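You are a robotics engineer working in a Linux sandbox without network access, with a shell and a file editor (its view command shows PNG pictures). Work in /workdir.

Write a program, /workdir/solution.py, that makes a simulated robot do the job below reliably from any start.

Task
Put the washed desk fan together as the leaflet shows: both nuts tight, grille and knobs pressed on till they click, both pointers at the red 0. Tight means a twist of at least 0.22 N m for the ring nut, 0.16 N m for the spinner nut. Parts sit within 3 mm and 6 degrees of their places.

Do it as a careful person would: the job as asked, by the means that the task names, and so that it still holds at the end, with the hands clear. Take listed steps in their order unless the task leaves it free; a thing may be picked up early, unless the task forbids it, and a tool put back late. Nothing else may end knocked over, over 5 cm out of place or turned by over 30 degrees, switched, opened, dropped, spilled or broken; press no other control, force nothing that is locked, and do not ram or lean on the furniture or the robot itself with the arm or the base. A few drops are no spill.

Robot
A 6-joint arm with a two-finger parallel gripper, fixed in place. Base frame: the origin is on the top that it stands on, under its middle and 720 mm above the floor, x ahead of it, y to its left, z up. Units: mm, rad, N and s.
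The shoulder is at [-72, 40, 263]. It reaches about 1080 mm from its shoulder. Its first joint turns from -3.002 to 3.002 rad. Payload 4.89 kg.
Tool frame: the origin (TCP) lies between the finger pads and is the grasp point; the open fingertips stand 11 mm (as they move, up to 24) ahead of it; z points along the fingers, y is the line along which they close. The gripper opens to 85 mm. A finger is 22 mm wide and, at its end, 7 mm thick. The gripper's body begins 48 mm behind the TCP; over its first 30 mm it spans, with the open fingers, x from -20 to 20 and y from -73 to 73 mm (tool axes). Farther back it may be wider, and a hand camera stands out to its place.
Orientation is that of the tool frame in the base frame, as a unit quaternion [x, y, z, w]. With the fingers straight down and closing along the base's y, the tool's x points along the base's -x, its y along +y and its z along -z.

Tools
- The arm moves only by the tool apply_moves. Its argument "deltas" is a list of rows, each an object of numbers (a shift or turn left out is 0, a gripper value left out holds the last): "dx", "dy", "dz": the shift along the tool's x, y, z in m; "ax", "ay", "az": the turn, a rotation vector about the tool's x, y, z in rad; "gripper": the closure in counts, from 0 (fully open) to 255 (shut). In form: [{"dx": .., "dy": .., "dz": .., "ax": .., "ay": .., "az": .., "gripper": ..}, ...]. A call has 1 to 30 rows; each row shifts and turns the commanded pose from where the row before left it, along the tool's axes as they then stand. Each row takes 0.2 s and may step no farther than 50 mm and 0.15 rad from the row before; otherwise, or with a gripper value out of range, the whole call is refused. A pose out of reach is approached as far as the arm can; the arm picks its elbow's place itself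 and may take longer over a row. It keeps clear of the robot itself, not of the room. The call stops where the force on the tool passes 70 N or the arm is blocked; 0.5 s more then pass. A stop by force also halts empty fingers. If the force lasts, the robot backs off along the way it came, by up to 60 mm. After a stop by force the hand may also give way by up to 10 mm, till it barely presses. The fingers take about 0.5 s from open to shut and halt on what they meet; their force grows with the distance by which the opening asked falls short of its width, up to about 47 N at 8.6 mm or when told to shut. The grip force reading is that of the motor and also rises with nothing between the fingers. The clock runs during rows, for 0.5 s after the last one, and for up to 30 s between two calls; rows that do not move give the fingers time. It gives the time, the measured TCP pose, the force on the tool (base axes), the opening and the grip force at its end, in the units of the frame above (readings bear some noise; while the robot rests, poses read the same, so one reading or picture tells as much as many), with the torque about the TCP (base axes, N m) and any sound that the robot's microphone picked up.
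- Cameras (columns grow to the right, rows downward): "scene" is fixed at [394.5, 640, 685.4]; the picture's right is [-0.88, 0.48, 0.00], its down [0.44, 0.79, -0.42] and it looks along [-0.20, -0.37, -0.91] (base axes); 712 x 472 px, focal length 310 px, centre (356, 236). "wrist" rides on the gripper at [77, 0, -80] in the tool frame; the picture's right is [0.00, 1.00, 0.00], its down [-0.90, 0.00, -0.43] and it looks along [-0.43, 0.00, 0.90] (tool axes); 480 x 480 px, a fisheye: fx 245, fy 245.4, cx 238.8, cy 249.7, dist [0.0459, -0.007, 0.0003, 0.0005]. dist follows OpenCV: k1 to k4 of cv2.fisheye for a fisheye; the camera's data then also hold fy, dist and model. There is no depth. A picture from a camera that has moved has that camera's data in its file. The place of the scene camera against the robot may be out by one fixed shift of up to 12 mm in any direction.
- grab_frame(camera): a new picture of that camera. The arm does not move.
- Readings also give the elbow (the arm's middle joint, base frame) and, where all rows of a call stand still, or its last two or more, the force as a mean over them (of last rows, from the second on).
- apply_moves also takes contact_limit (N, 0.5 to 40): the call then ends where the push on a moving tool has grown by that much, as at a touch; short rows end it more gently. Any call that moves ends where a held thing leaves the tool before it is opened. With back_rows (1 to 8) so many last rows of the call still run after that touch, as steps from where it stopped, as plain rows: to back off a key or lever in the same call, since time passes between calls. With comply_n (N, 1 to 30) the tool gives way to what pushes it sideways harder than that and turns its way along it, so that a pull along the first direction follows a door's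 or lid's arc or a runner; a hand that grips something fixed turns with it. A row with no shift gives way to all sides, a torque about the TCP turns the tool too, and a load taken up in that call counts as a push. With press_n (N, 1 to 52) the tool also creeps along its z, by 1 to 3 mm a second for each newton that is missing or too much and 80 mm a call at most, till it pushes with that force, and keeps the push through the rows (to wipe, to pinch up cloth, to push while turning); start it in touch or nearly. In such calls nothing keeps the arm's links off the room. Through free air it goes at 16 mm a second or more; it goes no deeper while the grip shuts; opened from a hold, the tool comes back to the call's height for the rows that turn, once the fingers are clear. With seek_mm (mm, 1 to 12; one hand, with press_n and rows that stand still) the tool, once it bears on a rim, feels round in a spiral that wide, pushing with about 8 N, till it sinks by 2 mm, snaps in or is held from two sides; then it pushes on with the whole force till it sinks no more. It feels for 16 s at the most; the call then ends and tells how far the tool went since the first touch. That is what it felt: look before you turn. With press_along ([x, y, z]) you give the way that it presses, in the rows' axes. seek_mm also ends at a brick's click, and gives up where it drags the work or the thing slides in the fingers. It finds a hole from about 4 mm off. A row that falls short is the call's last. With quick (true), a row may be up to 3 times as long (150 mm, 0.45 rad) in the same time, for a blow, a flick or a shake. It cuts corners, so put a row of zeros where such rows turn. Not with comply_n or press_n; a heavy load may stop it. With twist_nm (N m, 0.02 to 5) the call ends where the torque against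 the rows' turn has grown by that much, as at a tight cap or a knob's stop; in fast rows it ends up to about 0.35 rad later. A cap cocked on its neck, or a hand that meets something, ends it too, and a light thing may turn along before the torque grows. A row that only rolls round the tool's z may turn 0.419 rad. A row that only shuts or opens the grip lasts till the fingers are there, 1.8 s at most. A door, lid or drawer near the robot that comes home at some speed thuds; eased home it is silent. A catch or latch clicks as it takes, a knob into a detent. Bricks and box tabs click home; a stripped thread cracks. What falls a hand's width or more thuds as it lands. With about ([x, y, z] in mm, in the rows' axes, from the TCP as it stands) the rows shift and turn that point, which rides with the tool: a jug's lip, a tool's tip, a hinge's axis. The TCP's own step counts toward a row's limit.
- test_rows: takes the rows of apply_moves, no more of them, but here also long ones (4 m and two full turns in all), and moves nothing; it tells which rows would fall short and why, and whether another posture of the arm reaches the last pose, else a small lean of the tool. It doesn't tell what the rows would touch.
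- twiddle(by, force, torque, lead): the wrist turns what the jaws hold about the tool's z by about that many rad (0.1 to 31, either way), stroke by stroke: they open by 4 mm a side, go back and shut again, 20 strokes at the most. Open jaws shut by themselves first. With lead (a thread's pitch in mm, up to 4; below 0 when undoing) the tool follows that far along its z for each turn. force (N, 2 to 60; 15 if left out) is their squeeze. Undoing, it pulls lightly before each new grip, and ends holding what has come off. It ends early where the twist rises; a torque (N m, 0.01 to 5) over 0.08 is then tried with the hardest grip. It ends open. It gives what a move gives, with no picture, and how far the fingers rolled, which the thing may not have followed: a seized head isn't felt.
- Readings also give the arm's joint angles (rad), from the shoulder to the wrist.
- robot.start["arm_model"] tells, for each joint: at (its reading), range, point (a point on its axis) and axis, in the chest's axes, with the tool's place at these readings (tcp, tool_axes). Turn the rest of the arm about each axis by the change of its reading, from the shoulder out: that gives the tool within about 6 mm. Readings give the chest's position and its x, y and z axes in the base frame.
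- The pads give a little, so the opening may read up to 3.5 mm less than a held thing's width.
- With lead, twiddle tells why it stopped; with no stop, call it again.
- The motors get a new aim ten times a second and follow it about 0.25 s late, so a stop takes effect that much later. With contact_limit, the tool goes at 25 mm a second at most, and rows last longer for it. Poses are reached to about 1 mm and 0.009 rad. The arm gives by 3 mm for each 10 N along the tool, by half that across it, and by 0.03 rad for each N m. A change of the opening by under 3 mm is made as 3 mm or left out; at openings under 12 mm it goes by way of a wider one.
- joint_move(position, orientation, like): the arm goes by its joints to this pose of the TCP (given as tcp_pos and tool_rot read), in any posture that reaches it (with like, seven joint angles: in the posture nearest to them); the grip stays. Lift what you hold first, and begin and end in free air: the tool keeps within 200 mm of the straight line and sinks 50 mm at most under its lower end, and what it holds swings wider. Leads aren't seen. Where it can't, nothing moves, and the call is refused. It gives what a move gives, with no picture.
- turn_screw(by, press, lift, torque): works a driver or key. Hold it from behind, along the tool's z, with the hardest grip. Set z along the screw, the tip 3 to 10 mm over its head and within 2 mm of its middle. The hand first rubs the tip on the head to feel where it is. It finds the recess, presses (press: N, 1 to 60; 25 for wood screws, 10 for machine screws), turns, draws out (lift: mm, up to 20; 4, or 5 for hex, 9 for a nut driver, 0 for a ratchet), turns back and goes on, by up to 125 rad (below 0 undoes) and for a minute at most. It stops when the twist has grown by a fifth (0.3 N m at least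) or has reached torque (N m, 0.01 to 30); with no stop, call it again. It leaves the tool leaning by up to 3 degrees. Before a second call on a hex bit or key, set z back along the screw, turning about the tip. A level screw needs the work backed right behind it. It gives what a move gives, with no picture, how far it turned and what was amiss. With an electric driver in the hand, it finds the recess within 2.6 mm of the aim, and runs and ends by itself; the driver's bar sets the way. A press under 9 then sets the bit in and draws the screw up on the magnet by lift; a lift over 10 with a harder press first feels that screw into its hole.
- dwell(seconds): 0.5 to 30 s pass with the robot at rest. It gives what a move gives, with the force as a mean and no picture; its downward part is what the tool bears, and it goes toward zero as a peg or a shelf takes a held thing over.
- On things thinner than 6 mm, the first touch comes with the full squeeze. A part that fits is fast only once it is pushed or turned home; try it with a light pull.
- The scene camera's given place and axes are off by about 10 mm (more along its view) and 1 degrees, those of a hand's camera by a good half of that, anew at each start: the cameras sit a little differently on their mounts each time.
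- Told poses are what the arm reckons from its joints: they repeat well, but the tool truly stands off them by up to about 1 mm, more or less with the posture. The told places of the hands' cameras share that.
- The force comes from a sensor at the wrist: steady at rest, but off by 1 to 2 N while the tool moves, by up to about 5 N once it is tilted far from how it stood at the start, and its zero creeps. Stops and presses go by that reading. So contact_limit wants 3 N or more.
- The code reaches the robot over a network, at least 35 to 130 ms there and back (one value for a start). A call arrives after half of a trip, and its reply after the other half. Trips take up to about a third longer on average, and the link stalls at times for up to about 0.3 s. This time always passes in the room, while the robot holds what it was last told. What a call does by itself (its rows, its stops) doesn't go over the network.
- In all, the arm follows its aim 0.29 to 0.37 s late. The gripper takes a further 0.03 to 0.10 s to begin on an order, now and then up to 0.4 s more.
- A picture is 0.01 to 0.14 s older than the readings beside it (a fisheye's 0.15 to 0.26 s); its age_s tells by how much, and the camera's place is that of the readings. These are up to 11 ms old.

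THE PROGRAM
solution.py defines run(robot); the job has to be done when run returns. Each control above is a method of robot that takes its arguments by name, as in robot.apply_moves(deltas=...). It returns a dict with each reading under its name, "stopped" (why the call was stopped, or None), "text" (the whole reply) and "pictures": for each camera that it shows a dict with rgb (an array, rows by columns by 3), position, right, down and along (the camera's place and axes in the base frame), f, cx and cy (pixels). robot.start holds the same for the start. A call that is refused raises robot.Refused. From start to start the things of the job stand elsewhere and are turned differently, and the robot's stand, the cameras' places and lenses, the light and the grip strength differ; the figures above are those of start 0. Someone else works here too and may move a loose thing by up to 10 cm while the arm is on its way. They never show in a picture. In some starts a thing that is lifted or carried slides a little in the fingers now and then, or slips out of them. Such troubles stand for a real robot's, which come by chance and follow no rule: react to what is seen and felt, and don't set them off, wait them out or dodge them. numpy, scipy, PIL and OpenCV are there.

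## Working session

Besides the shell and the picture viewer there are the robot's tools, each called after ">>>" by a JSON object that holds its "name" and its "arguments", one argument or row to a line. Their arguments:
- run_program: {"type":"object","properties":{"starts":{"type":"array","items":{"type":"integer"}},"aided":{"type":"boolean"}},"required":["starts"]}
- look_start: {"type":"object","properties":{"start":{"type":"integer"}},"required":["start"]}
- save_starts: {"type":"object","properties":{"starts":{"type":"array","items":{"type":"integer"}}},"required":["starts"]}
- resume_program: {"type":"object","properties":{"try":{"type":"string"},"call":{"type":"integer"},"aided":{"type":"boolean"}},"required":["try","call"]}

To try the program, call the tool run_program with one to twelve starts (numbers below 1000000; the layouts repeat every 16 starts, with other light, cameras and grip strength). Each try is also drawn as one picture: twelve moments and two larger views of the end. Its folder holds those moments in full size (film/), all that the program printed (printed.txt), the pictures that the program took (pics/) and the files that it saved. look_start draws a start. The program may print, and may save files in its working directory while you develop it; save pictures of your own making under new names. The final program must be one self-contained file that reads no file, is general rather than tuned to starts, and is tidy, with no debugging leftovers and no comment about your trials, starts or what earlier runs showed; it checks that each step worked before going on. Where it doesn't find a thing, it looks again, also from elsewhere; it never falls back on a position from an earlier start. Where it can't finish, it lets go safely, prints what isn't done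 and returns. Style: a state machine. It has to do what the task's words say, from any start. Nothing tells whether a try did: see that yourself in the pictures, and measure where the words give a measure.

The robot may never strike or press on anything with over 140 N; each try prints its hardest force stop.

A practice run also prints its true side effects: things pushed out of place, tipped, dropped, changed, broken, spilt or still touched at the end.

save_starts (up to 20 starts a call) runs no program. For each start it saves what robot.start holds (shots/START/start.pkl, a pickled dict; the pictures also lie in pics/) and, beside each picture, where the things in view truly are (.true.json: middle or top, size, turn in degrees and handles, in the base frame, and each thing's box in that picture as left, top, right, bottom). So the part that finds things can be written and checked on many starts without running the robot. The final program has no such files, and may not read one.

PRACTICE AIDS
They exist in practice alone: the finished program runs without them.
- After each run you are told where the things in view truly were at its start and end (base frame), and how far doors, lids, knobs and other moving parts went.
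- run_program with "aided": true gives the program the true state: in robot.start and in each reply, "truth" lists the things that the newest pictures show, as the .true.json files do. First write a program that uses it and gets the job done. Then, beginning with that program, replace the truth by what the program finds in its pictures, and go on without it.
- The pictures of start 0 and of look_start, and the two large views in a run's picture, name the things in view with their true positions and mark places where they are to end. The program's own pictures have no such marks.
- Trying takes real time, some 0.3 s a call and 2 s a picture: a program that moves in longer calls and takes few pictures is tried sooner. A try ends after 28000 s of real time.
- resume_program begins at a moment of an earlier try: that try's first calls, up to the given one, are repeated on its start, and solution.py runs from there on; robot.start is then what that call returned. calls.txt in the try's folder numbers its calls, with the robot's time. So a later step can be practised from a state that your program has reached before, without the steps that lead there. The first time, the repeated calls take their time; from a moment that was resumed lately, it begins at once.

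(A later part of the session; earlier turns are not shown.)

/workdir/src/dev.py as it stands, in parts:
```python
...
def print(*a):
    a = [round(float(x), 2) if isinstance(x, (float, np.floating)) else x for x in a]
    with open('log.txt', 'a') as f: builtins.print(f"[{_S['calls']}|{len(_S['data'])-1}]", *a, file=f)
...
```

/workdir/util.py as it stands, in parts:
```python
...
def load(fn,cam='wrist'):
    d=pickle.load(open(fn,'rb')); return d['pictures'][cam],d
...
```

>>> {"name": "run_program", "arguments": {
  "starts": [85,86,87,88,89,90,91,92,93,94,95,96]
}}

```text
start 85: the program ran to its end; ended at 1006 s after 406 calls; force stops 0; side effects: none; picture: runs/042_start85/film.png
truly, at the start (base frame, mm): desk fan base middle [464.0, 330.0, 89.0], turned 179.0 degrees; rear guard middle [830.0, 264.0, 22.0], turned -90.0 degrees; three-winged rotor middle [267.0, 439.0, 20.0], turned -164.0 degrees; pointer knob middle [878.0, 491.0, 14.0], turned -48.0 degrees; pointer knob middle [783.0, 482.0, 14.0], turned -116.0 degrees; ring nut middle [656.0, 382.0, 12.0], turned 7.0 degrees; spinner nut middle [115.0, 434.0, 13.0], turned -23.0 degrees; front grille middle [140.0, 294.0, 40.0], turned 176.0 degrees; teal parts tray middle [194.0, 355.0, 7.0], turned 176.0 degrees
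truly, at the end (base frame, mm): desk fan base middle [459.0, 325.0, 89.0], turned 172.0 degrees; rear guard middle [454.0, 292.0, 130.0], turned -80.0 degrees; three-winged rotor middle [452.0, 297.0, 152.0], turned 178.0 degrees; pointer knob middle [512.0, 405.0, 38.0], turned 171.0 degrees; pointer knob middle [429.0, 416.0, 38.0], turned 173.0 degrees; ring nut middle [454.0, 292.0, 123.0], turned 40.0 degrees; spinner nut middle [454.0, 292.0, 177.0], turned -111.0 degrees; front grille middle [454.0, 292.0, 176.0], turned 146.0 degrees; desk fan leaflet middle [442.0, -15.0, 133.0], turned 172.0 degrees; teal parts tray middle [194.0, 355.0, 7.0], turned 176.0 degrees
pick: the knob is no longer where it was
The fan is put together.

start 86: the program ran to its end; ended at 987 s after 404 calls; force stops 0; side effects: none; picture: runs/042_start86/film.png
truly, at the start (base frame, mm): desk fan base middle [470.0, 338.0, 89.0], turned -172.0 degrees; rear guard middle [810.0, 272.0, 22.0], turned -175.0 degrees; three-winged rotor middle [248.0, 437.0, 20.0], turned -158.0 degrees; pointer knob middle [834.0, 472.0, 14.0], turned 86.0 degrees; pointer knob middle [781.0, 437.0, 14.0], turned 25.0 degrees; ring nut middle [692.0, 396.0, 12.0], turned -83.0 degrees; spinner nut middle [74.0, 434.0, 13.0], turned -151.0 degrees; front grille middle [136.0, 280.0, 40.0], turned -178.0 degrees; teal parts tray middle [184.0, 346.0, 7.0], turned -178.0 degrees
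truly, at the end (base frame, mm): desk fan base middle [466.0, 336.0, 89.0], turned -177.0 degrees; rear guard middle [468.0, 302.0, 130.0], turned -163.0 degrees; three-winged rotor middle [466.0, 307.0, 152.0], turned 179.0 degrees; pointer knob middle [420.0, 420.0, 38.0], turned -177.0 degrees; pointer knob middle [503.0, 424.0, 38.0], turned -177.0 degrees; ring nut middle [468.0, 302.0, 123.0], turned -21.0 degrees; front grille middle [468.0, 302.0, 176.0], turned 155.0 degrees; desk fan leaflet middle [462.0, -10.0, 133.0], turned -176.0 degrees
The fan is put together.

start 87: the program ran to its end; ended at 930 s after 355 calls; force stops 0; side effects: none; picture: runs/042_start87/film.png
truly, at the start (base frame, mm): desk fan base middle [470.0, 345.0, 89.0], turned 174.0 degrees; rear guard middle [824.0, 283.0, 22.0], turned 126.0 degrees; three-winged rotor middle [263.0, 441.0, 20.0], turned -159.0 degrees; pointer knob middle [818.0, 449.0, 14.0], turned -176.0 degrees; pointer knob middle [767.0, 506.0, 14.0], turned 146.0 degrees; ring nut middle [683.0, 488.0, 12.0], turned -162.0 degrees; spinner nut middle [109.0, 481.0, 13.0], turned -14.0 degrees; front grille middle [149.0, 286.0, 40.0], turned -179.0 degrees; blue parts tray middle [767.0, 357.0, 7.0], turned -176.0 degrees; teal parts tray middle [197.0, 352.0, 7.0], turned -179.0 degrees; desk fan leaflet middle [451.0, 2.0, 133.0], turned -175.0 degrees
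truly, at the end (base frame, mm): desk fan base middle [463.0, 342.0, 89.0], turned 169.0 degrees; rear guard middle [456.0, 309.0, 130.0], turned 109.0 degrees; three-winged rotor middle [454.0, 313.0, 152.0], turned -180.0 degrees; pointer knob middle [520.0, 419.0, 38.0], turned 169.0 degrees; pointer knob middle [437.0, 434.0, 38.0], turned 171.0 degrees; ring nut middle [456.0, 309.0, 123.0], turned 110.0 degrees; front grille middle [456.0, 309.0, 176.0], turned 154.0 degrees; desk fan leaflet middle [451.0, 2.0, 133.0], turned -175.0 degrees; teal parts tray middle [197.0, 352.0, 7.0], turned -179.0 degrees
pick: the ring nut is no longer where it was
The fan is put together.

start 88: the program ran to its end; ended at 941 s after 380 calls; force stops 0; side effects: none; picture: runs/042_start88/film.png
truly, at the start (base frame, mm): desk fan base middle [452.0, 349.0, 89.0], turned 179.0 degrees; rear guard middle [692.0, 269.0, 22.0], turned 54.0 degrees; three-winged rotor middle [249.0, 423.0, 20.0], turned -163.0 degrees; pointer knob middle [871.0, 436.0, 14.0], turned -80.0 degrees; pointer knob middle [739.0, 454.0, 14.0], turned 168.0 degrees; ring nut middle [656.0, 468.0, 12.0], turned 140.0 degrees; spinner nut middle [55.0, 463.0, 13.0], turned -65.0 degrees; front grille middle [124.0, 276.0, 40.0], turned 177.0 degrees; teal parts tray middle [177.0, 338.0, 7.0], turned 177.0 degrees
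truly, at the end (base frame, mm): desk fan base middle [447.0, 344.0, 89.0], turned 176.0 degrees; rear guard middle [445.0, 311.0, 130.0], turned 56.0 degrees; three-winged rotor middle [443.0, 316.0, 152.0], turned -180.0 degrees; pointer knob middle [412.0, 434.0, 38.0], turned 176.0 degrees; pointer knob middle [496.0, 428.0, 38.0], turned 175.0 degrees; ring nut middle [445.0, 311.0, 123.0], turned 49.0 degrees; spinner nut middle [445.0, 311.0, 177.0], turned -49.0 degrees; front grille middle [445.0, 311.0, 176.0], turned 151.0 degrees; teal parts tray middle [177.0, 338.0, 7.0], turned 177.0 degrees
place: stopped in row 6: the held thing left the tool; the commanded pose is now the measured one
The fan is put together.

start 89: the program ran to its end; ended at 942 s after 365 calls; force stops 0; side effects: none; picture: runs/042_start89/film.png
truly, at the start (base frame, mm): desk fan base middle [466.0, 286.0, 89.0], turned 6.0 degrees; rear guard middle [760.0, 236.0, 22.0], turned -2.0 degrees; three-winged rotor middle [249.0, 427.0, 20.0], turned -158.0 degrees; pointer knob middle [919.0, 396.0, 10.0], turned -144.0 degrees; pointer knob middle [767.0, 454.0, 14.0], turned -177.0 degrees; ring nut middle [643.0, 438.0, 12.0], turned -140.0 degrees; spinner nut middle [71.0, 456.0, 13.0], turned -11.0 degrees; front grille middle [138.0, 270.0, 40.0], turned -178.0 degrees; blue parts tray middle [744.0, 320.0, 7.0], turned 179.0 degrees
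truly, at the end (base frame, mm): desk fan base middle [458.0, 290.0, 89.0], turned 6.0 degrees; rear guard middle [454.0, 324.0, 130.0], turned -161.0 degrees; three-winged rotor middle [452.0, 328.0, 152.0], turned -176.0 degrees; pointer knob middle [509.0, 208.0, 38.0], turned 7.0 degrees; pointer knob middle [425.0, 199.0, 38.0], turned 6.0 degrees; ring nut middle [454.0, 323.0, 123.0], turned -162.0 degrees; front grille middle [454.0, 324.0, 176.0], turned 156.0 degrees; teal parts tray middle [186.0, 336.0, 7.0], turned -178.0 degrees
The fan is put together.

start 90: the program ran to its end; ended at 921 s after 356 calls; force stops 0; side effects: none; picture: runs/042_start90/film.png
truly, at the start (base frame, mm): desk fan base middle [485.0, 365.0, 89.0], turned 176.0 degrees; rear guard middle [828.0, 283.0, 22.0], turned -174.0 degrees; three-winged rotor middle [270.0, 409.0, 20.0], turned -167.0 degrees; pointer knob middle [898.0, 454.0, 14.0], turned 149.0 degrees; pointer knob middle [704.0, 460.0, 14.0], turned 26.0 degrees; ring nut middle [663.0, 344.0, 12.0], turned -176.0 degrees; spinner nut middle [98.0, 401.0, 13.0], turned -79.0 degrees; front grille middle [136.0, 270.0, 40.0], turned 173.0 degrees; desk fan leaflet middle [497.0, -53.0, 133.0], turned 172.0 degrees; blue parts tray middle [782.0, 333.0, 7.0], turned -174.0 degrees
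truly, at the end (base frame, mm): desk fan base middle [482.0, 363.0, 89.0], turned 171.0 degrees; rear guard middle [477.0, 330.0, 130.0], turned -167.0 degrees; three-winged rotor middle [475.0, 334.0, 152.0], turned -179.0 degrees; pointer knob middle [537.0, 441.0, 38.0], turned 171.0 degrees; pointer knob middle [455.0, 455.0, 38.0], turned 171.0 degrees; ring nut middle [477.0, 330.0, 123.0], turned 27.0 degrees; front grille middle [477.0, 330.0, 176.0], turned 147.0 degrees; teal parts tray middle [193.0, 329.0, 7.0], turned 173.0 degrees
The fan is put together.

start 91: the program ran to its end; ended at 996 s after 437 calls; force stops 0; side effects: none; picture: runs/042_start91/film.png
truly, at the start (base frame, mm): desk fan base middle [419.0, 276.0, 89.0], turned -3.0 degrees; rear guard middle [780.0, 302.0, 22.0], turned 174.0 degrees; three-winged rotor middle [210.0, 423.0, 20.0], turned -162.0 degrees; pointer knob middle [863.0, 490.0, 14.0], turned -33.0 degrees; pointer knob middle [694.0, 460.0, 14.0], turned -57.0 degrees; ring nut middle [610.0, 430.0, 12.0], turned 89.0 degrees; spinner nut middle [41.0, 453.0, 13.0], turned 113.0 degrees; front grille middle [89.0, 273.0, 40.0], turned 178.0 degrees; blue parts tray middle [720.0, 353.0, 7.0], turned 178.0 degrees
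truly, at the end (base frame, mm): desk fan base middle [412.0, 278.0, 89.0], turned -4.0 degrees; rear guard middle [415.0, 311.0, 130.0], turned 1.0 degrees; three-winged rotor middle [413.0, 316.0, 152.0], turned -178.0 degrees; pointer knob middle [448.0, 188.0, 38.0], turned -3.0 degrees; pointer knob middle [364.0, 195.0, 38.0], turned -4.0 degrees; ring nut middle [415.0, 311.0, 123.0], turned 79.0 degrees; spinner nut middle [415.0, 311.0, 177.0], turned 49.0 degrees; front grille middle [415.0, 311.0, 176.0], turned 143.0 degrees; teal parts tray middle [141.0, 337.0, 7.0], turned 178.0 degrees
truly, parts that move: pedal bin lid turns from 0 (shut) to 94 (open) degrees: -0 at the start, -0 to -0 on the way, -0 at the end
pick: the rear guard is no longer where it was
place: stopped in row 4: the held thing left the tool; the commanded pose is now the measured one
The fan is put together.

start 92: the program ran to its end; ended at 926 s after 361 calls; force stops 0; side effects: none; picture: runs/042_start92/film.png
truly, at the start (base frame, mm): desk fan base middle [425.0, 356.0, 89.0], turned -170.0 degrees; rear guard middle [756.0, 257.0, 22.0], turned 174.0 degrees; three-winged rotor middle [207.0, 431.0, 20.0], turned -160.0 degrees; pointer knob middle [841.0, 521.0, 10.0], turned -134.0 degrees; pointer knob middle [767.0, 401.0, 14.0], turned 170.0 degrees; ring nut middle [608.0, 391.0, 12.0], turned 40.0 degrees; spinner nut middle [15.0, 469.0, 13.0], turned -103.0 degrees; front grille middle [90.0, 277.0, 40.0], turned 180.0 degrees; teal parts tray middle [140.0, 342.0, 7.0], turned 180.0 degrees
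truly, at the end (base frame, mm): desk fan base middle [422.0, 351.0, 89.0], turned -176.0 degrees; rear guard middle [424.0, 317.0, 130.0], turned -171.0 degrees; three-winged rotor middle [422.0, 322.0, 152.0], turned -177.0 degrees; pointer knob middle [458.0, 440.0, 38.0], turned -175.0 degrees; pointer knob middle [374.0, 434.0, 38.0], turned -178.0 degrees; ring nut middle [424.0, 317.0, 123.0], turned 105.0 degrees; front grille middle [424.0, 317.0, 176.0], turned 143.0 degrees; desk fan leaflet middle [472.0, -31.0, 133.0], turned -176.0 degrees; teal parts tray middle [140.0, 342.0, 7.0], turned 180.0 degrees; blue parts tray middle [704.0, 340.0, 7.0], turned 165.0 degrees
truly, parts that move: pedal bin lid turns from 0 (shut) to 94 (open) degrees: -0 at the start, -0 to -0 on the way, -0 at the end
The fan is put together.

start 93: the program ran to its end; ended at 1382 s after 651 calls; force stops 0; side effects: none; picture: runs/042_start93/film.png
truly, at the start (base frame, mm): desk fan base middle [472.0, 358.0, 89.0], turned -179.0 degrees; rear guard middle [816.0, 247.0, 22.0], turned -63.0 degrees; three-winged rotor middle [271.0, 418.0, 20.0], turned -163.0 degrees; pointer knob middle [862.0, 456.0, 14.0], turned 171.0 degrees; pointer knob middle [747.0, 408.0, 14.0], turned -91.0 degrees; ring nut middle [641.0, 437.0, 12.0], turned 60.0 degrees; spinner nut middle [85.0, 452.0, 13.0], turned 90.0 degrees; front grille middle [146.0, 272.0, 40.0], turned 177.0 degrees; desk fan leaflet middle [585.0, -64.0, 133.0], turned 165.0 degrees; blue parts tray middle [752.0, 348.0, 7.0], turned 175.0 degrees
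truly, at the end (base frame, mm): desk fan base middle [471.0, 355.0, 89.0], turned 175.0 degrees; rear guard middle [467.0, 322.0, 130.0], turned -59.0 degrees; three-winged rotor middle [466.0, 327.0, 152.0], turned 180.0 degrees; pointer knob middle [521.0, 437.0, 38.0], turned 174.0 degrees; pointer knob middle [437.0, 445.0, 38.0], turned 175.0 degrees; ring nut middle [468.0, 322.0, 123.0], turned 44.0 degrees; spinner nut middle [468.0, 322.0, 177.0], turned -47.0 degrees; front grille middle [877.0, 279.0, 40.0], turned 1.0 degrees; blue parts tray middle [752.0, 348.0, 7.0], turned 175.0 degrees; blue t-shirt middle [1063.0, 161.0, 32.0], its own corners (two of the hem, then the upper outer ends) [[984.0, 157.0, 1.0], [1056.0, 165.0, 1.0], [1112.0, 63.0, 1.0], [1008.0, 238.0, 1.0]], the middle of its top edge [1147.0, 139.0, 5.0], 20% lying open
place: stopped in row 26: the held thing left the tool; the commanded pose is now the measured one
find: the front grille is nowhere to be seen
find: the front grille is nowhere to be seen
find: the front grille is nowhere to be seen
find: the front grille is nowhere to be seen
find: the front grille is nowhere to be seen
find: the front grille is nowhere to be seen
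find: the front grille is nowhere to be seen
find: the front grille is nowhere to be seen
Not done: front grille

start 94: the program ran to its end; ended at 1030 s after 415 calls; force stops 0; side effects: none; picture: runs/042_start94/film.png
truly, at the start (base frame, mm): desk fan base middle [494.0, 343.0, 89.0], turned 180.0 degrees; rear guard middle [783.0, 234.0, 23.0], turned -113.0 degrees; three-winged rotor middle [259.0, 408.0, 20.0], turned -166.0 degrees; pointer knob middle [859.0, 403.0, 14.0], turned 168.0 degrees; pointer knob middle [702.0, 508.0, 10.0], turned -99.0 degrees; ring nut middle [663.0, 438.0, 12.0], turned -84.0 degrees; spinner nut middle [85.0, 485.0, 13.0], turned 103.0 degrees; front grille middle [127.0, 268.0, 40.0], turned 174.0 degrees
truly, at the end (base frame, mm): desk fan base middle [490.0, 340.0, 89.0], turned 175.0 degrees; rear guard middle [487.0, 306.0, 130.0], turned -103.0 degrees; three-winged rotor middle [485.0, 311.0, 152.0], turned 178.0 degrees; pointer knob middle [539.0, 423.0, 38.0], turned 175.0 degrees; pointer knob middle [455.0, 429.0, 38.0], turned 177.0 degrees; ring nut middle [487.0, 306.0, 123.0], turned -45.0 degrees; front grille middle [487.0, 306.0, 176.0], turned 136.0 degrees; desk fan leaflet middle [537.0, -42.0, 133.0], turned 180.0 degrees
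place: stopped in row 9: the held thing left the tool; the commanded pose is now the measured one
place: stopped in row 5: the held thing left the tool; the commanded pose is now the measured one
The fan is put together.

start 95: the program ran to its end; ended at 920 s after 380 calls; force stops 0; side effects: none; picture: runs/042_start95/film.png
truly, at the start (base frame, mm): desk fan base middle [459.0, 348.0, 89.0], turned -178.0 degrees; rear guard middle [685.0, 279.0, 22.0], turned 80.0 degrees; three-winged rotor middle [263.0, 420.0, 20.0], turned -160.0 degrees; pointer knob middle [820.0, 367.0, 14.0], turned -116.0 degrees; pointer knob middle [788.0, 433.0, 14.0], turned -124.0 degrees; ring nut middle [704.0, 448.0, 12.0], turned 177.0 degrees; spinner nut middle [92.0, 412.0, 13.0], turned -127.0 degrees; front grille middle [147.0, 266.0, 40.0], turned 180.0 degrees; teal parts tray middle [197.0, 331.0, 7.0], turned 180.0 degrees
truly, at the end (base frame, mm): desk fan base middle [456.0, 343.0, 89.0], turned 176.0 degrees; rear guard middle [454.0, 310.0, 130.0], turned 84.0 degrees; three-winged rotor middle [452.0, 315.0, 152.0], turned -180.0 degrees; pointer knob middle [419.0, 432.0, 38.0], turned 176.0 degrees; pointer knob middle [503.0, 427.0, 38.0], turned 174.0 degrees; ring nut middle [454.0, 310.0, 123.0], turned -132.0 degrees; spinner nut middle [454.0, 310.0, 177.0], turned 141.0 degrees; front grille middle [454.0, 310.0, 176.0], turned 163.0 degrees; desk fan leaflet middle [542.0, -21.0, 133.0], turned 165.0 degrees; teal parts tray middle [197.0, 331.0, 7.0], turned 180.0 degrees
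The fan is put together.

start 96: the program ran to its end; ended at 1004 s after 428 calls; force stops 0; side effects: none; picture: runs/042_start96/film.png
truly, at the start (base frame, mm): desk fan base middle [475.0, 361.0, 89.0], turned -180.0 degrees; rear guard middle [809.0, 251.0, 22.0], turned 22.0 degrees; three-winged rotor middle [266.0, 403.0, 20.0], turned -166.0 degrees; pointer knob middle [794.0, 396.0, 14.0], turned -177.0 degrees; pointer knob middle [728.0, 437.0, 14.0], turned 117.0 degrees; ring nut middle [657.0, 468.0, 12.0], turned -160.0 degrees; spinner nut middle [118.0, 391.0, 13.0], turned -171.0 degrees; front grille middle [133.0, 263.0, 40.0], turned 174.0 degrees; desk fan leaflet middle [519.0, -51.0, 133.0], turned -167.0 degrees
truly, at the end (base frame, mm): desk fan base middle [474.0, 354.0, 89.0], turned 177.0 degrees; rear guard middle [472.0, 320.0, 130.0], turned 33.0 degrees; three-winged rotor middle [470.0, 325.0, 152.0], turned -179.0 degrees; pointer knob middle [437.0, 443.0, 38.0], turned 176.0 degrees; pointer knob middle [520.0, 438.0, 38.0], turned 177.0 degrees; ring nut middle [472.0, 320.0, 123.0], turned 93.0 degrees; spinner nut middle [472.0, 320.0, 177.0], turned 59.0 degrees; front grille middle [472.0, 320.0, 176.0], turned 156.0 degrees; blue parts tray middle [733.0, 337.0, 7.0], turned 180.0 degrees; teal parts tray middle [190.0, 322.0, 7.0], turned 174.0 degrees
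pick: the spinner nut is no longer where it was
The fan is put together.
```

View /workdir/runs/042_start93/film.png

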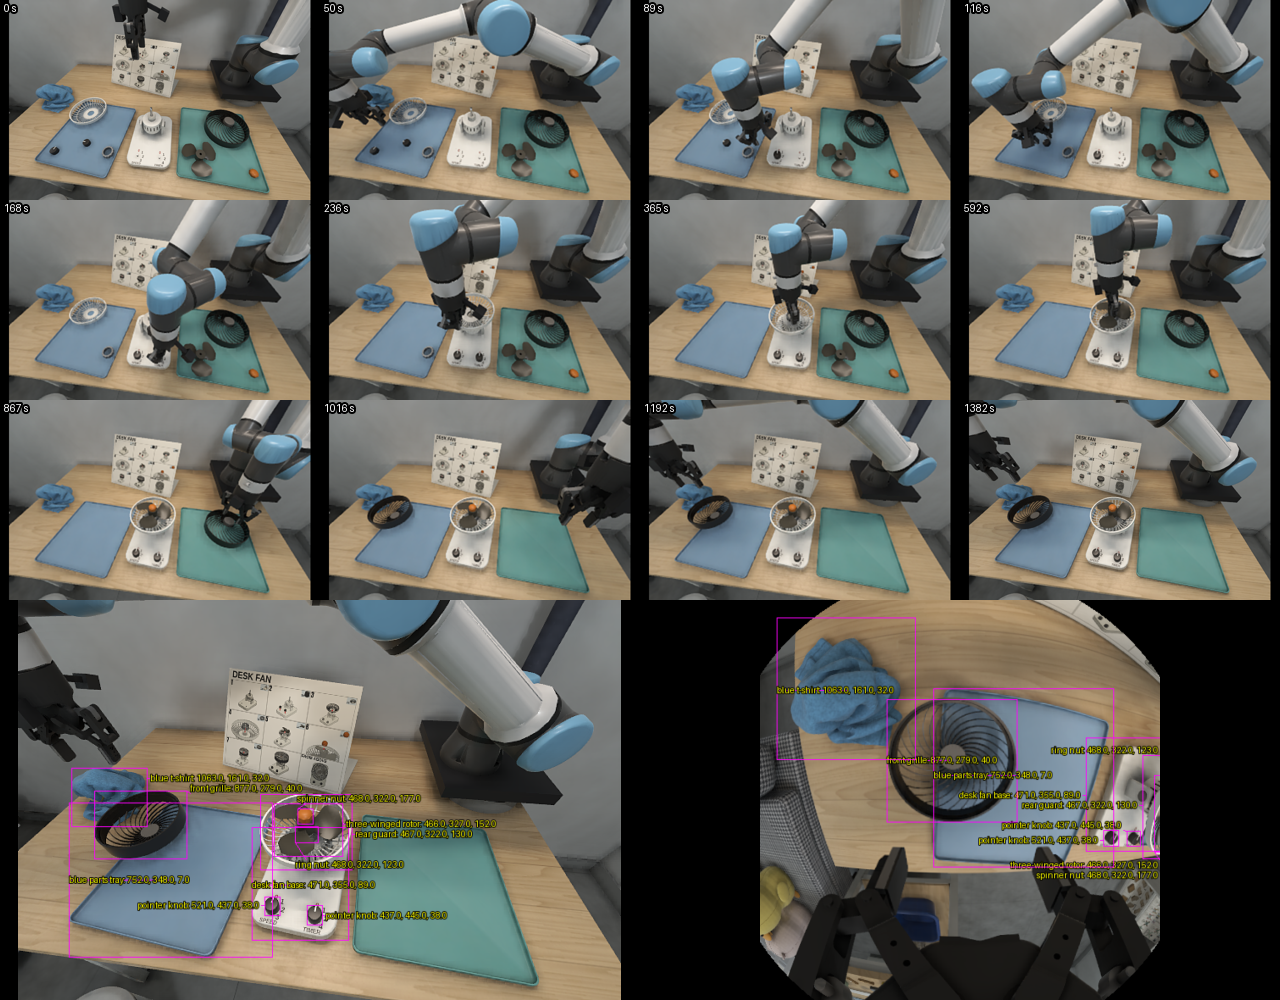

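```bash
cd /workdir && for s in 88 91 93 94; do echo == $s; grep -n -B3 -A1 "left the tool" runs/042_start$s/calls.txt | cut -c1-260; done; ls runs/042_start93/pics | wc -l; python - <<'E'
import json,glob
for f in glob.glob('shots/12/pics/*.true.json'):
    d=json.load(open(f))
    for t in (d if isinstance(d,list) else d.get('things',[])):
        if 'tray' in t['name']: print(f,t['name'],t.get('centre'),t.get('yaw'))
E
```

```text
== 88
== 91
== 93
== 94
382
shots/12/pics/000_wrist.true.json blue parts tray [704.0, 340.0, 7.0] 165.0
shots/12/pics/000_scene.true.json blue parts tray [704.0, 340.0, 7.0] 165.0
```

```bash
cd /workdir && ls runs/042_start93 runs/042_start93/film; head -5 runs/042_start93/calls.txt | cut -c1-300; awk '{print}' runs/042_start93/calls.txt | sed -n '318,350p' | cut -c1-220; ls runs/042_start93/pics | sed -n '130,160p' | tr '\n' ' '
```

```text
runs/042_start93:
calls.txt
film
film.png
pics
printed.txt
solution.py

runs/042_start93/film:
00_0s.png
01_50s.png
02_89s.png
03_116s.png
04_168s.png
05_236s.png
06_365s.png
07_592s.png
08_867s.png
09_1016s.png
10_1192s.png
11_1382s.png
1 4.1 s apply_moves
2 4.1 s grab_frame
3 7.1 s apply_moves
4 7.2 s grab_frame
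5 10.1 s apply_moves
318 827.0 s apply_moves
319 827.0 s grab_frame
320 828.5 s apply_moves
321 828.6 s grab_frame
322 829.6 s dwell
323 830.7 s dwell
324 831.7 s dwell
325 832.8 s dwell
326 833.8 s dwell
327 834.9 s dwell
328 836.3 s apply_moves
329 836.4 s grab_frame
330 837.4 s dwell
331 838.5 s dwell
332 839.5 s dwell
333 840.6 s dwell
334 841.6 s dwell
335 842.6 s dwell
336 844.1 s apply_moves
337 845.8 s apply_moves
338 848.1 s apply_moves
339 848.1 s grab_frame
340 849.6 s apply_moves
341 851.9 s apply_moves
342 853.2 s apply_moves
343 854.5 s apply_moves
344 855.7 s apply_moves
345 858.1 s apply_moves
346 859.4 s apply_moves
347 859.5 s test_rows
348 862.5 s apply_moves
349 862.6 s grab_frame
350 864.5 s apply_moves
359_wrist.png 364_wrist.json 364_wrist.png 366_wrist.json 366_wrist.png 374_wrist.json 374_wrist.png 384_wrist.json 384_wrist.png 394_wrist.json 394_wrist.png 399_wrist.json 399_wrist.png 410_wrist.json 410_wrist.png 412_wrist.json 412_wrist.png 414_wrist.json 414_wrist.png 416_wrist.json 416_wrist.png 418_wrist.json 418_wrist.png 420_wrist.json 420_wrist.png 423_wrist.json 423_wrist.png 425_wrist.json 425_wrist.png 427_wrist.json 427_wrist.png 
```

```bash
cd /workdir && sed -n '350,400p' runs/042_start93/calls.txt | tr '\n' ';'; echo; python - <<'E'
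import json,glob,cv2,util,numpy as np
fs=sorted(glob.glob('runs/042_start93/pics/*_wrist.png'))
for f in fs:
    n=int(f.split('/')[-1][:3])
    if 355<n<415:
        d=json.load(open(f[:-4]+'.json')); print(n,d.get('position'),d.get('time_s'))
E
```

```text
350 864.5 s apply_moves;351 864.6 s test_rows;352 867.5 s apply_moves;353 867.5 s grab_frame;354 868.8 s apply_moves;355 870.1 s apply_moves;356 871.4 s apply_moves;357 874.1 s apply_moves;358 875.5 s apply_moves;359 877.8 s apply_moves;360 883.5 s apply_moves;361 885.0 s apply_moves;362 886.7 s apply_moves;363 888.4 s apply_moves;364 888.4 s grab_frame;365 892.0 s apply_moves;366 892.1 s grab_frame;367 896.8 s apply_moves;368 896.9 s grab_frame;369 901.1 s apply_moves;370 901.1 s grab_frame;371 905.8 s apply_moves;372 905.9 s grab_frame;373 909.4 s apply_moves;374 909.4 s grab_frame;375 913.2 s apply_moves;376 913.2 s grab_frame;377 916.9 s apply_moves;378 916.9 s grab_frame;379 920.3 s apply_moves;380 920.4 s grab_frame;381 923.7 s apply_moves;382 923.9 s grab_frame;383 924.8 s test_rows;384 924.9 s test_rows;385 924.9 s test_rows;386 924.9 s test_rows;387 928.4 s apply_moves;388 928.5 s grab_frame;389 932.4 s apply_moves;390 932.5 s grab_frame;391 936.0 s apply_moves;392 936.1 s grab_frame;393 939.7 s apply_moves;394 939.8 s grab_frame;395 943.2 s apply_moves;396 943.3 s grab_frame;397 945.8 s apply_moves;398 947.4 s apply_moves;399 950.9 s apply_moves;400 951.0 s grab_frame;
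359 [398.2, 293.5, 277.4] None
364 [397.3, 292.9, 277.2] None
366 [396.4, 296.2, 277.2] None
374 [395.6, 299.4, 277.5] None
384 [467.4, 323.2, 382.1] None
394 [146.7, 271.8, 244.5] None
399 [88.7, 223.0, 191.2] None
410 [468.2, 322.5, 355.0] None
412 [200.0, 352.9, 370.2] None
414 [459.9, 324.1, 389.3] None
```

```bash
cd /workdir && for f in runs/0[23][0-9]_*/log.txt; do grep -H -B12 "place: .*left the tool" $f | grep -E "STATE place|STOP.*left the tool" | cut -c1-190; done; cat > t21.py <<'E'
import json,glob,re
for r in ['037_start75','037_start76','042_start88','042_start91','042_start93','042_start94']:
    fs=sorted(glob.glob(f'runs/{r}/pics/*_wrist.json'))
    P=[(int(f.split('/')[-1][:3]),json.load(open(f))['position']) for f in fs]
    for i,(n,p) in enumerate(P):
        if i>3 and abs(p[0]-200)<3 and abs(p[1]-353)<3 and p[2]>360:
            print(r,i,len(P),[q for q in P[i-3:i]]); 
            if r.endswith(('75','93')): break
E
python t21.py
```

```text
runs/027_start12/log.txt-[235|48] STATE place 4
runs/027_start12/log.txt-[249|51] STOP stopped in row 1: the held thing left the tool; the commanded pose is now the measured one [430.6, 322.5, 237.0]
runs/027_start19/log.txt-[263|55] STATE place 4
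runs/027_start19/log.txt-[264|55] STOP stopped in row 7: the held thing left the tool; the commanded pose is now the measured one [325.1, 364.9, 183.5]
runs/027_start22/log.txt-[124|28] STATE place 2
runs/027_start22/log.txt-[125|28] STOP stopped in row 5: the held thing left the tool; the commanded pose is now the measured one [796.1, 363.7, 102.2]
runs/027_start22/log.txt-[146|34] STATE place 2
runs/027_start22/log.txt-[147|34] STOP stopped in row 5: the held thing left the tool; the commanded pose is now the measured one [785.3, 370.5, 101.7]
runs/027_start25/log.txt-[236|49] STATE place 4
runs/027_start25/log.txt-[237|49] STOP stopped in row 5: the held thing left the tool; the commanded pose is now the measured one [277.9, 416.4, 159.6]
runs/031_start12/log.txt-[234|48] STATE place 4
runs/031_start12/log.txt-[235|48] STOP stopped in row 6: the held thing left the tool; the commanded pose is now the measured one [247.8, 417.7, 165.1]
runs/031_start12/log.txt-[256|54] STATE place 4
runs/031_start12/log.txt-[257|54] STOP stopped in row 8: the held thing left the tool; the commanded pose is now the measured one [280.2, 406.5, 209.9]
runs/031_start17/log.txt-[320|63] STATE place 6
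runs/031_start17/log.txt-[321|63] STOP stopped in row 6: the held thing left the tool; the commanded pose is now the measured one [143.2, 377.6, 140.6]
runs/031_start17/log.txt-[393|79] STATE place 6
runs/031_start17/log.txt-[394|79] STOP stopped in row 10: the held thing left the tool; the commanded pose is now the measured one [469.9, 334.4, 287.4]
runs/033_start51/log.txt-[217|45] STATE place 4
runs/033_start51/log.txt-[218|45] STOP stopped in row 5: the held thing left the tool; the commanded pose is now the measured one [298.3, 379.8, 137.0]
runs/034_start56/log.txt-[124|28] STATE place 2
runs/034_start56/log.txt-[125|28] STOP stopped in row 5: the held thing left the tool; the commanded pose is now the measured one [731.4, 343.1, 159.8]
runs/035_start57/log.txt-[114|27] STATE place 2
runs/035_start57/log.txt-[116|27] STOP stopped in row 4: the held thing left the tool; the commanded pose is now the measured one [783.8, 312.9, 140.0]
runs/036_start64/log.txt-[111|28] STATE place 2
runs/036_start64/log.txt-[112|28] STOP stopped in row 4: the held thing left the tool; the commanded pose is now the measured one [754.0, 367.3, 129.7]
runs/036_start69/log.txt-[130|35] STATE place 2
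runs/036_start69/log.txt-[131|35] STOP stopped in row 8: the held thing left the tool; the commanded pose is now the measured one [805.3, 359.0, 246.7]
runs/036_start69/log.txt-[152|41] STATE place 2
runs/036_start69/log.txt-[153|41] STOP stopped in row 7: the held thing left the tool; the commanded pose is now the measured one [824.7, 393.3, 218.8]
037_start75 15 110 [(32, [669.5, 388.6, 140.2]), (42, [420.0, 197.4, 214.4]), (50, [419.3, 195.9, 214.5])]
037_start76 68 85 [(373, [91.6, 279.1, 245.2]), (377, [51.6, 212.0, 192.0]), (382, [427.3, 315.8, 355.3])]
037_start76 74 85 [(391, [156.7, 304.8, 245.8]), (395, [108.5, 245.7, 191.9]), (405, [426.7, 316.7, 354.5])]
042_start88 51 76 [(265, [253.6, 420.3, 206.3]), (268, [194.0, 372.1, 153.1]), (280, [447.2, 312.3, 350.5])]
042_start91 30 83 [(129, [781.5, 300.8, 209.6]), (133, [757.3, 412.9, 156.9]), (137, [458.2, 197.7, 327.7])]
042_start91 74 83 [(390, [89.1, 271.8, 243.8]), (429, [46.9, 221.9, 198.7]), (440, [415.1, 312.0, 354.1])]
042_start93 71 190 [(394, [146.7, 271.8, 244.5]), (399, [88.7, 223.0, 191.2]), (410, [468.2, 322.5, 355.0])]
042_start94 69 84 [(377, [128.2, 269.6, 245.3]), (381, [77.7, 209.4, 191.9]), (393, [487.3, 307.6, 354.2])]
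042_start94 75 84 [(401, [152.7, 376.0, 245.3]), (405, [115.7, 309.8, 191.5]), (417, [488.3, 306.5, 354.5])]
```

```bash
cd /workdir && cat > solution.py <<'E'
def run(robot):
    print(robot.start["text"][:900])
E
```

```text
(no output)
```

>>> {"name": "resume_program", "arguments": {
  "try": "042_start93",
  "call": 359,
  "aided": true
}}

```text
start 93: the program ran to its end; ended at 878 s after 0 calls; force stops 0; side effects: breeze grille is still touched; picture: runs/043_start93/film.png
truly, at the start (base frame, mm): desk fan base middle [472.0, 358.0, 89.0], turned -179.0 degrees; rear guard middle [816.0, 247.0, 22.0], turned -63.0 degrees; three-winged rotor middle [271.0, 418.0, 20.0], turned -163.0 degrees; pointer knob middle [862.0, 456.0, 14.0], turned 171.0 degrees; pointer knob middle [747.0, 408.0, 14.0], turned -91.0 degrees; ring nut middle [641.0, 437.0, 12.0], turned 60.0 degrees; spinner nut middle [85.0, 452.0, 13.0], turned 90.0 degrees; front grille middle [146.0, 272.0, 40.0], turned 177.0 degrees; desk fan leaflet middle [585.0, -64.0, 133.0], turned 165.0 degrees; blue parts tray middle [752.0, 348.0, 7.0], turned 175.0 degrees
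truly, at the end (base frame, mm): desk fan base middle [471.0, 355.0, 89.0], turned 175.0 degrees; rear guard middle [467.0, 322.0, 130.0], turned -59.0 degrees; three-winged rotor middle [466.0, 327.0, 152.0], turned -179.0 degrees; pointer knob middle [521.0, 437.0, 38.0], turned 174.0 degrees; pointer knob middle [437.0, 445.0, 38.0], turned 175.0 degrees; ring nut middle [468.0, 322.0, 123.0], turned 44.0 degrees; spinner nut middle [468.0, 322.0, 177.0], turned -47.0 degrees; front grille middle [146.0, 272.0, 50.0], turned 177.0 degrees; teal parts tray middle [199.0, 333.0, 7.0], turned 177.0 degrees
time_s: 877.8
tcp_pos: [146.2, 272.2, 96.3]
tool_rot: [-0.34, 0.941, 0.003, 0.002]
contact_force: [0.4, -0.6, -1.9]
mean force: [0.32, -0.27, -1.73]
moment: [0.07, 0.04, -0.03]
width: 40.3
grasp_force: 52.0
joint angles: [0.771, -0.065, 0.0, 2.735, 2.676, 1.566, 0.079]
elbow: [35.0, -14.1, 686.8]
joints allow a turn about the tool's z of: [2.967, -3.142]
chest position: [-0.0, 0.1, 263.0]
chest axes: [[1.0, 0.0, 0.0], [0.0, 1.0, 0.0], [0.0, 0.0, 1.0]]
```

>>> {"name": "resume_program", "arguments": {
  "try": "042_start93",
  "call": 360,
  "aided": true
}}

```text
start 93: the program ran to its end; ended at 884 s after 0 calls; force stops 0; side effects: breeze grille is still touched; picture: runs/044_start93/film.png
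truly, at the start (base frame, mm): desk fan base middle [472.0, 358.0, 89.0], turned -179.0 degrees; rear guard middle [816.0, 247.0, 22.0], turned -63.0 degrees; three-winged rotor middle [271.0, 418.0, 20.0], turned -163.0 degrees; pointer knob middle [862.0, 456.0, 14.0], turned 171.0 degrees; pointer knob middle [747.0, 408.0, 14.0], turned -91.0 degrees; ring nut middle [641.0, 437.0, 12.0], turned 60.0 degrees; spinner nut middle [85.0, 452.0, 13.0], turned 90.0 degrees; front grille middle [146.0, 272.0, 40.0], turned 177.0 degrees; desk fan leaflet middle [585.0, -64.0, 133.0], turned 165.0 degrees; blue parts tray middle [752.0, 348.0, 7.0], turned 175.0 degrees
truly, at the end (base frame, mm): desk fan base middle [471.0, 355.0, 89.0], turned 175.0 degrees; rear guard middle [467.0, 322.0, 130.0], turned -59.0 degrees; three-winged rotor middle [466.0, 327.0, 152.0], turned -179.0 degrees; pointer knob middle [521.0, 437.0, 38.0], turned 174.0 degrees; pointer knob middle [437.0, 445.0, 38.0], turned 175.0 degrees; ring nut middle [468.0, 322.0, 123.0], turned 44.0 degrees; spinner nut middle [468.0, 322.0, 177.0], turned -47.0 degrees; front grille middle [578.0, 370.0, 240.0], turned 160.0 degrees; blue parts tray middle [752.0, 348.0, 7.0], turned 175.0 degrees
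time_s: 883.7
tcp_pos: [578.5, 370.2, 286.5]
tool_rot: [-0.204, 0.979, 0.001, -0.001]
contact_force: [0.3, 0.0, -1.0]
mean force: [0.4, 0.03, -0.89]
moment: [-0.01, 0.05, -0.02]
width: 40.3
grasp_force: 52.0
joint angles: [0.407, 0.368, 0.0, 1.543, 1.911, 1.569, -0.003]
elbow: [198.0, 66.9, 658.8]
joints allow a turn about the tool's z of: [2.967, -2.967]
chest position: [-0.0, 0.1, 263.0]
chest axes: [[1.0, 0.0, 0.0], [0.0, 1.0, 0.0], [0.0, 0.0, 1.0]]
```

```bash
cd /workdir && cp final_v2.py solution.py && ls -d runs/04[3-9]*
```

```text
runs/043_start93
runs/044_start93
```

```bash
cd /workdir && cat > t22.py <<'E'
import glob,re,numpy as np
from collections import defaultdict
D=defaultdict(list)
for f in sorted(glob.glob('runs/02[7-9]_*/log.txt')+glob.glob('runs/03[0-6]_*/log.txt')+glob.glob('runs/04[01]_*/log.txt')):
    step=None
    for l in open(f):
        m=re.search(r'STATE \w+ (\d)',l)
        if m: step=int(m[1])
        if '] hold ' in l:
            v=re.findall(r'\[([^\]|]*)\]',l)
            d=np.array(v[1].split(),float)
            D[step].append(d)
            if (np.abs(d).max()>2.5 and step!=2): print(f,step,l.strip()[:150])
for k in sorted(D): print(k,len(D[k]),np.median(np.abs(D[k]),0))
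E
python t22.py
```

```text
runs/027_start12/log.txt 4 [248|51] hold [421.71 317.79 192.12] [4.28 0.21 0.16] [-0.  0.] 0.37 target [425.46 319.55] T[426.3 319.6 181. ] yaw -178.0 tilt 2
runs/027_start17/log.txt 4 [265|58] hold [469.77 330.56 192.45] [7.16 0.52 0.15] [-0.  0.] 0.42 target [476.18 332.5 ] T[475.3 332.6 184. ] yaw -178.0 tilt 2
runs/027_start17/log.txt 4 [356|77] hold [471.13 331.33 190.75] [5.57 0.72 0.21] [-0.  0.] 0.47 target [476.38 332.53] T[476.3 333.6 185. ] yaw -178.0 tilt 1
runs/027_start17/log.txt 6 [489|100] hold [474.49 329.02 194.92] [0.53 0.45 4.26] [-0.    0.01] 0.81 target [475.27 330.61] T[475. 329. 194.] yaw 151.0 tilt 0
runs/027_start25/log.txt 6 [369|74] hold [459.35 325.5  194.98] [0.75 0.06 3.82] [-0.    0.01] 0.8 target [459.53 325.44] T[459. 325. 194.] yaw 157.0 tilt 0
runs/031_start30/log.txt 4 [219|48] hold [488.01 306.17 194.06] [-0.23 -0.15  3.81] [ 0. -0.] 0.92 target [487.14 306.11] T[488.  306.5 195. ] yaw 179.0 tilt 0
runs/031_start31/log.txt 4 [239|50] hold [453.7  311.01 192.96] [-0.71  0.72  4.39] [-0.  0.] 0.98 target [454.14 311.26] T[453.2 310.5 193. ] yaw -179.0 tilt 1
runs/031_start32/log.txt 6 [374|70] hold [471.28 326.58 202.29] [0.03 0.47 3.26] [ 0. -0.] 0.85 target [470.35 326.76] T[471. 326. 202.] yaw 144.0 tilt 0
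runs/031_start33/log.txt 0 [37|13] hold [513.21 457.89  62.71] [ 0.23  0.1  -2.89] [-0. -0.] 0.65 target [513.04 458.41] T[513. 458.  62.] yaw 175.0 tilt 0
runs/032_start43/log.txt 1 [78|21] hold [456.22 185.88  58.71] [ 2.79 -0.41  1.08] [-0.  0.] 0.77 target [456.63 188.56] T[456. 186.  59.] yaw 3.0 tilt 0
runs/033_start51/log.txt 6 [390|71] hold [467.12 231.31 202.2 ] [0.38 0.41 2.91] [-0. -0.] 0.91 target [467.37 231.76] T[467. 231. 201.] yaw 151.0 tilt 0
runs/034_start57/log.txt 4 [227|49] hold [506.46 284.91 197.33] [-2.99 -0.94  0.8 ] [-0.  0.] 0.54 target [502.81 284.38] T[502.8 285.4 191. ] yaw 176.0 tilt 7
runs/034_start57/log.txt 6 [378|78] hold [501.12 285.7  199.98] [0.   0.68 5.09] [0.   0.01] 0.77 target [501.71 285.12] T[501. 286. 199.] yaw 156.0 tilt 0
runs/035_start56/log.txt 4 [246|51] hold [476.7  396.85 193.07] [ 0.4  -0.07  5.62] [ 0. -0.] 0.92 target [446.63 313.41] T[475.7 395.8 193. ] yaw -172.0 tilt 1
runs/035_start56/log.txt 6 [357|71] hold [445.53 311.34 201.35] [0.03 0.81 4.45] [-0.  0.] 0.88 target [445.77 311.78] T[445. 311. 201.] yaw 157.0 tilt 0
runs/035_start60/log.txt 3 [151|36] hold [430.75 322.24 202.63] [ 0.43 -0.2  -4.39] [-0.  0.] 0.69 target [431.42 322.79] T[432. 323. 201.] yaw 134.0 tilt 0
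runs/035_start60/log.txt 5 [278|60] hold [419.63 317.99 184.87] [6.75 0.56 0.21] [0. 0.] 0.58 target [426.18 320.36] T[425. 320. 187.] yaw -80.0 tilt 0
runs/035_start60/log.txt 5 [280|61] hold [432.64 322.35 185.81] [-6.09 -0.8  -0.76] [ 0. -0.] 0.55 target [426.18 320.36] T[432. 323. 187.] yaw -80.0 tilt 0
runs/036_start68/log.txt 5 [282|56] hold [449.42 321.67 201.58] [-0.51 -0.05 -3.15] [0. 0.] 0.58 target [448.44 321.98] T[450. 322. 202.] yaw 130.0 tilt 0
runs/036_start69/log.txt 6 [417|90] hold [454.98 290.44 151.1 ] [-0.07 -0.06  3.6 ] [-0.01 -0.  ] 0.69 target [455.11 291.61] T[455. 291. 151.] yaw 146.0 tilt 0
runs/040_start3/log.txt 1 [76|21] hold [442.12 358.24  62.76] [-0.29 -0.09 -3.11] [0. 0.] 0.75 target [441.8  357.63] T[442. 358.  63.] yaw 173.0 tilt 1
0 144 [0.19  0.22  0.205]
1 145 [0.23 0.18 0.23]
2 199 [0.3  0.23 0.32]
3 147 [0.41 0.2  0.48]
4 172 [0.26 0.21 0.23]
5 144 [0.22  0.205 0.35 ]
6 128 [0.18  0.205 0.23 ]
```

```bash
cd /workdir && cmp solution.py runs/042_start93/solution.py && echo same
```

```text
same
```

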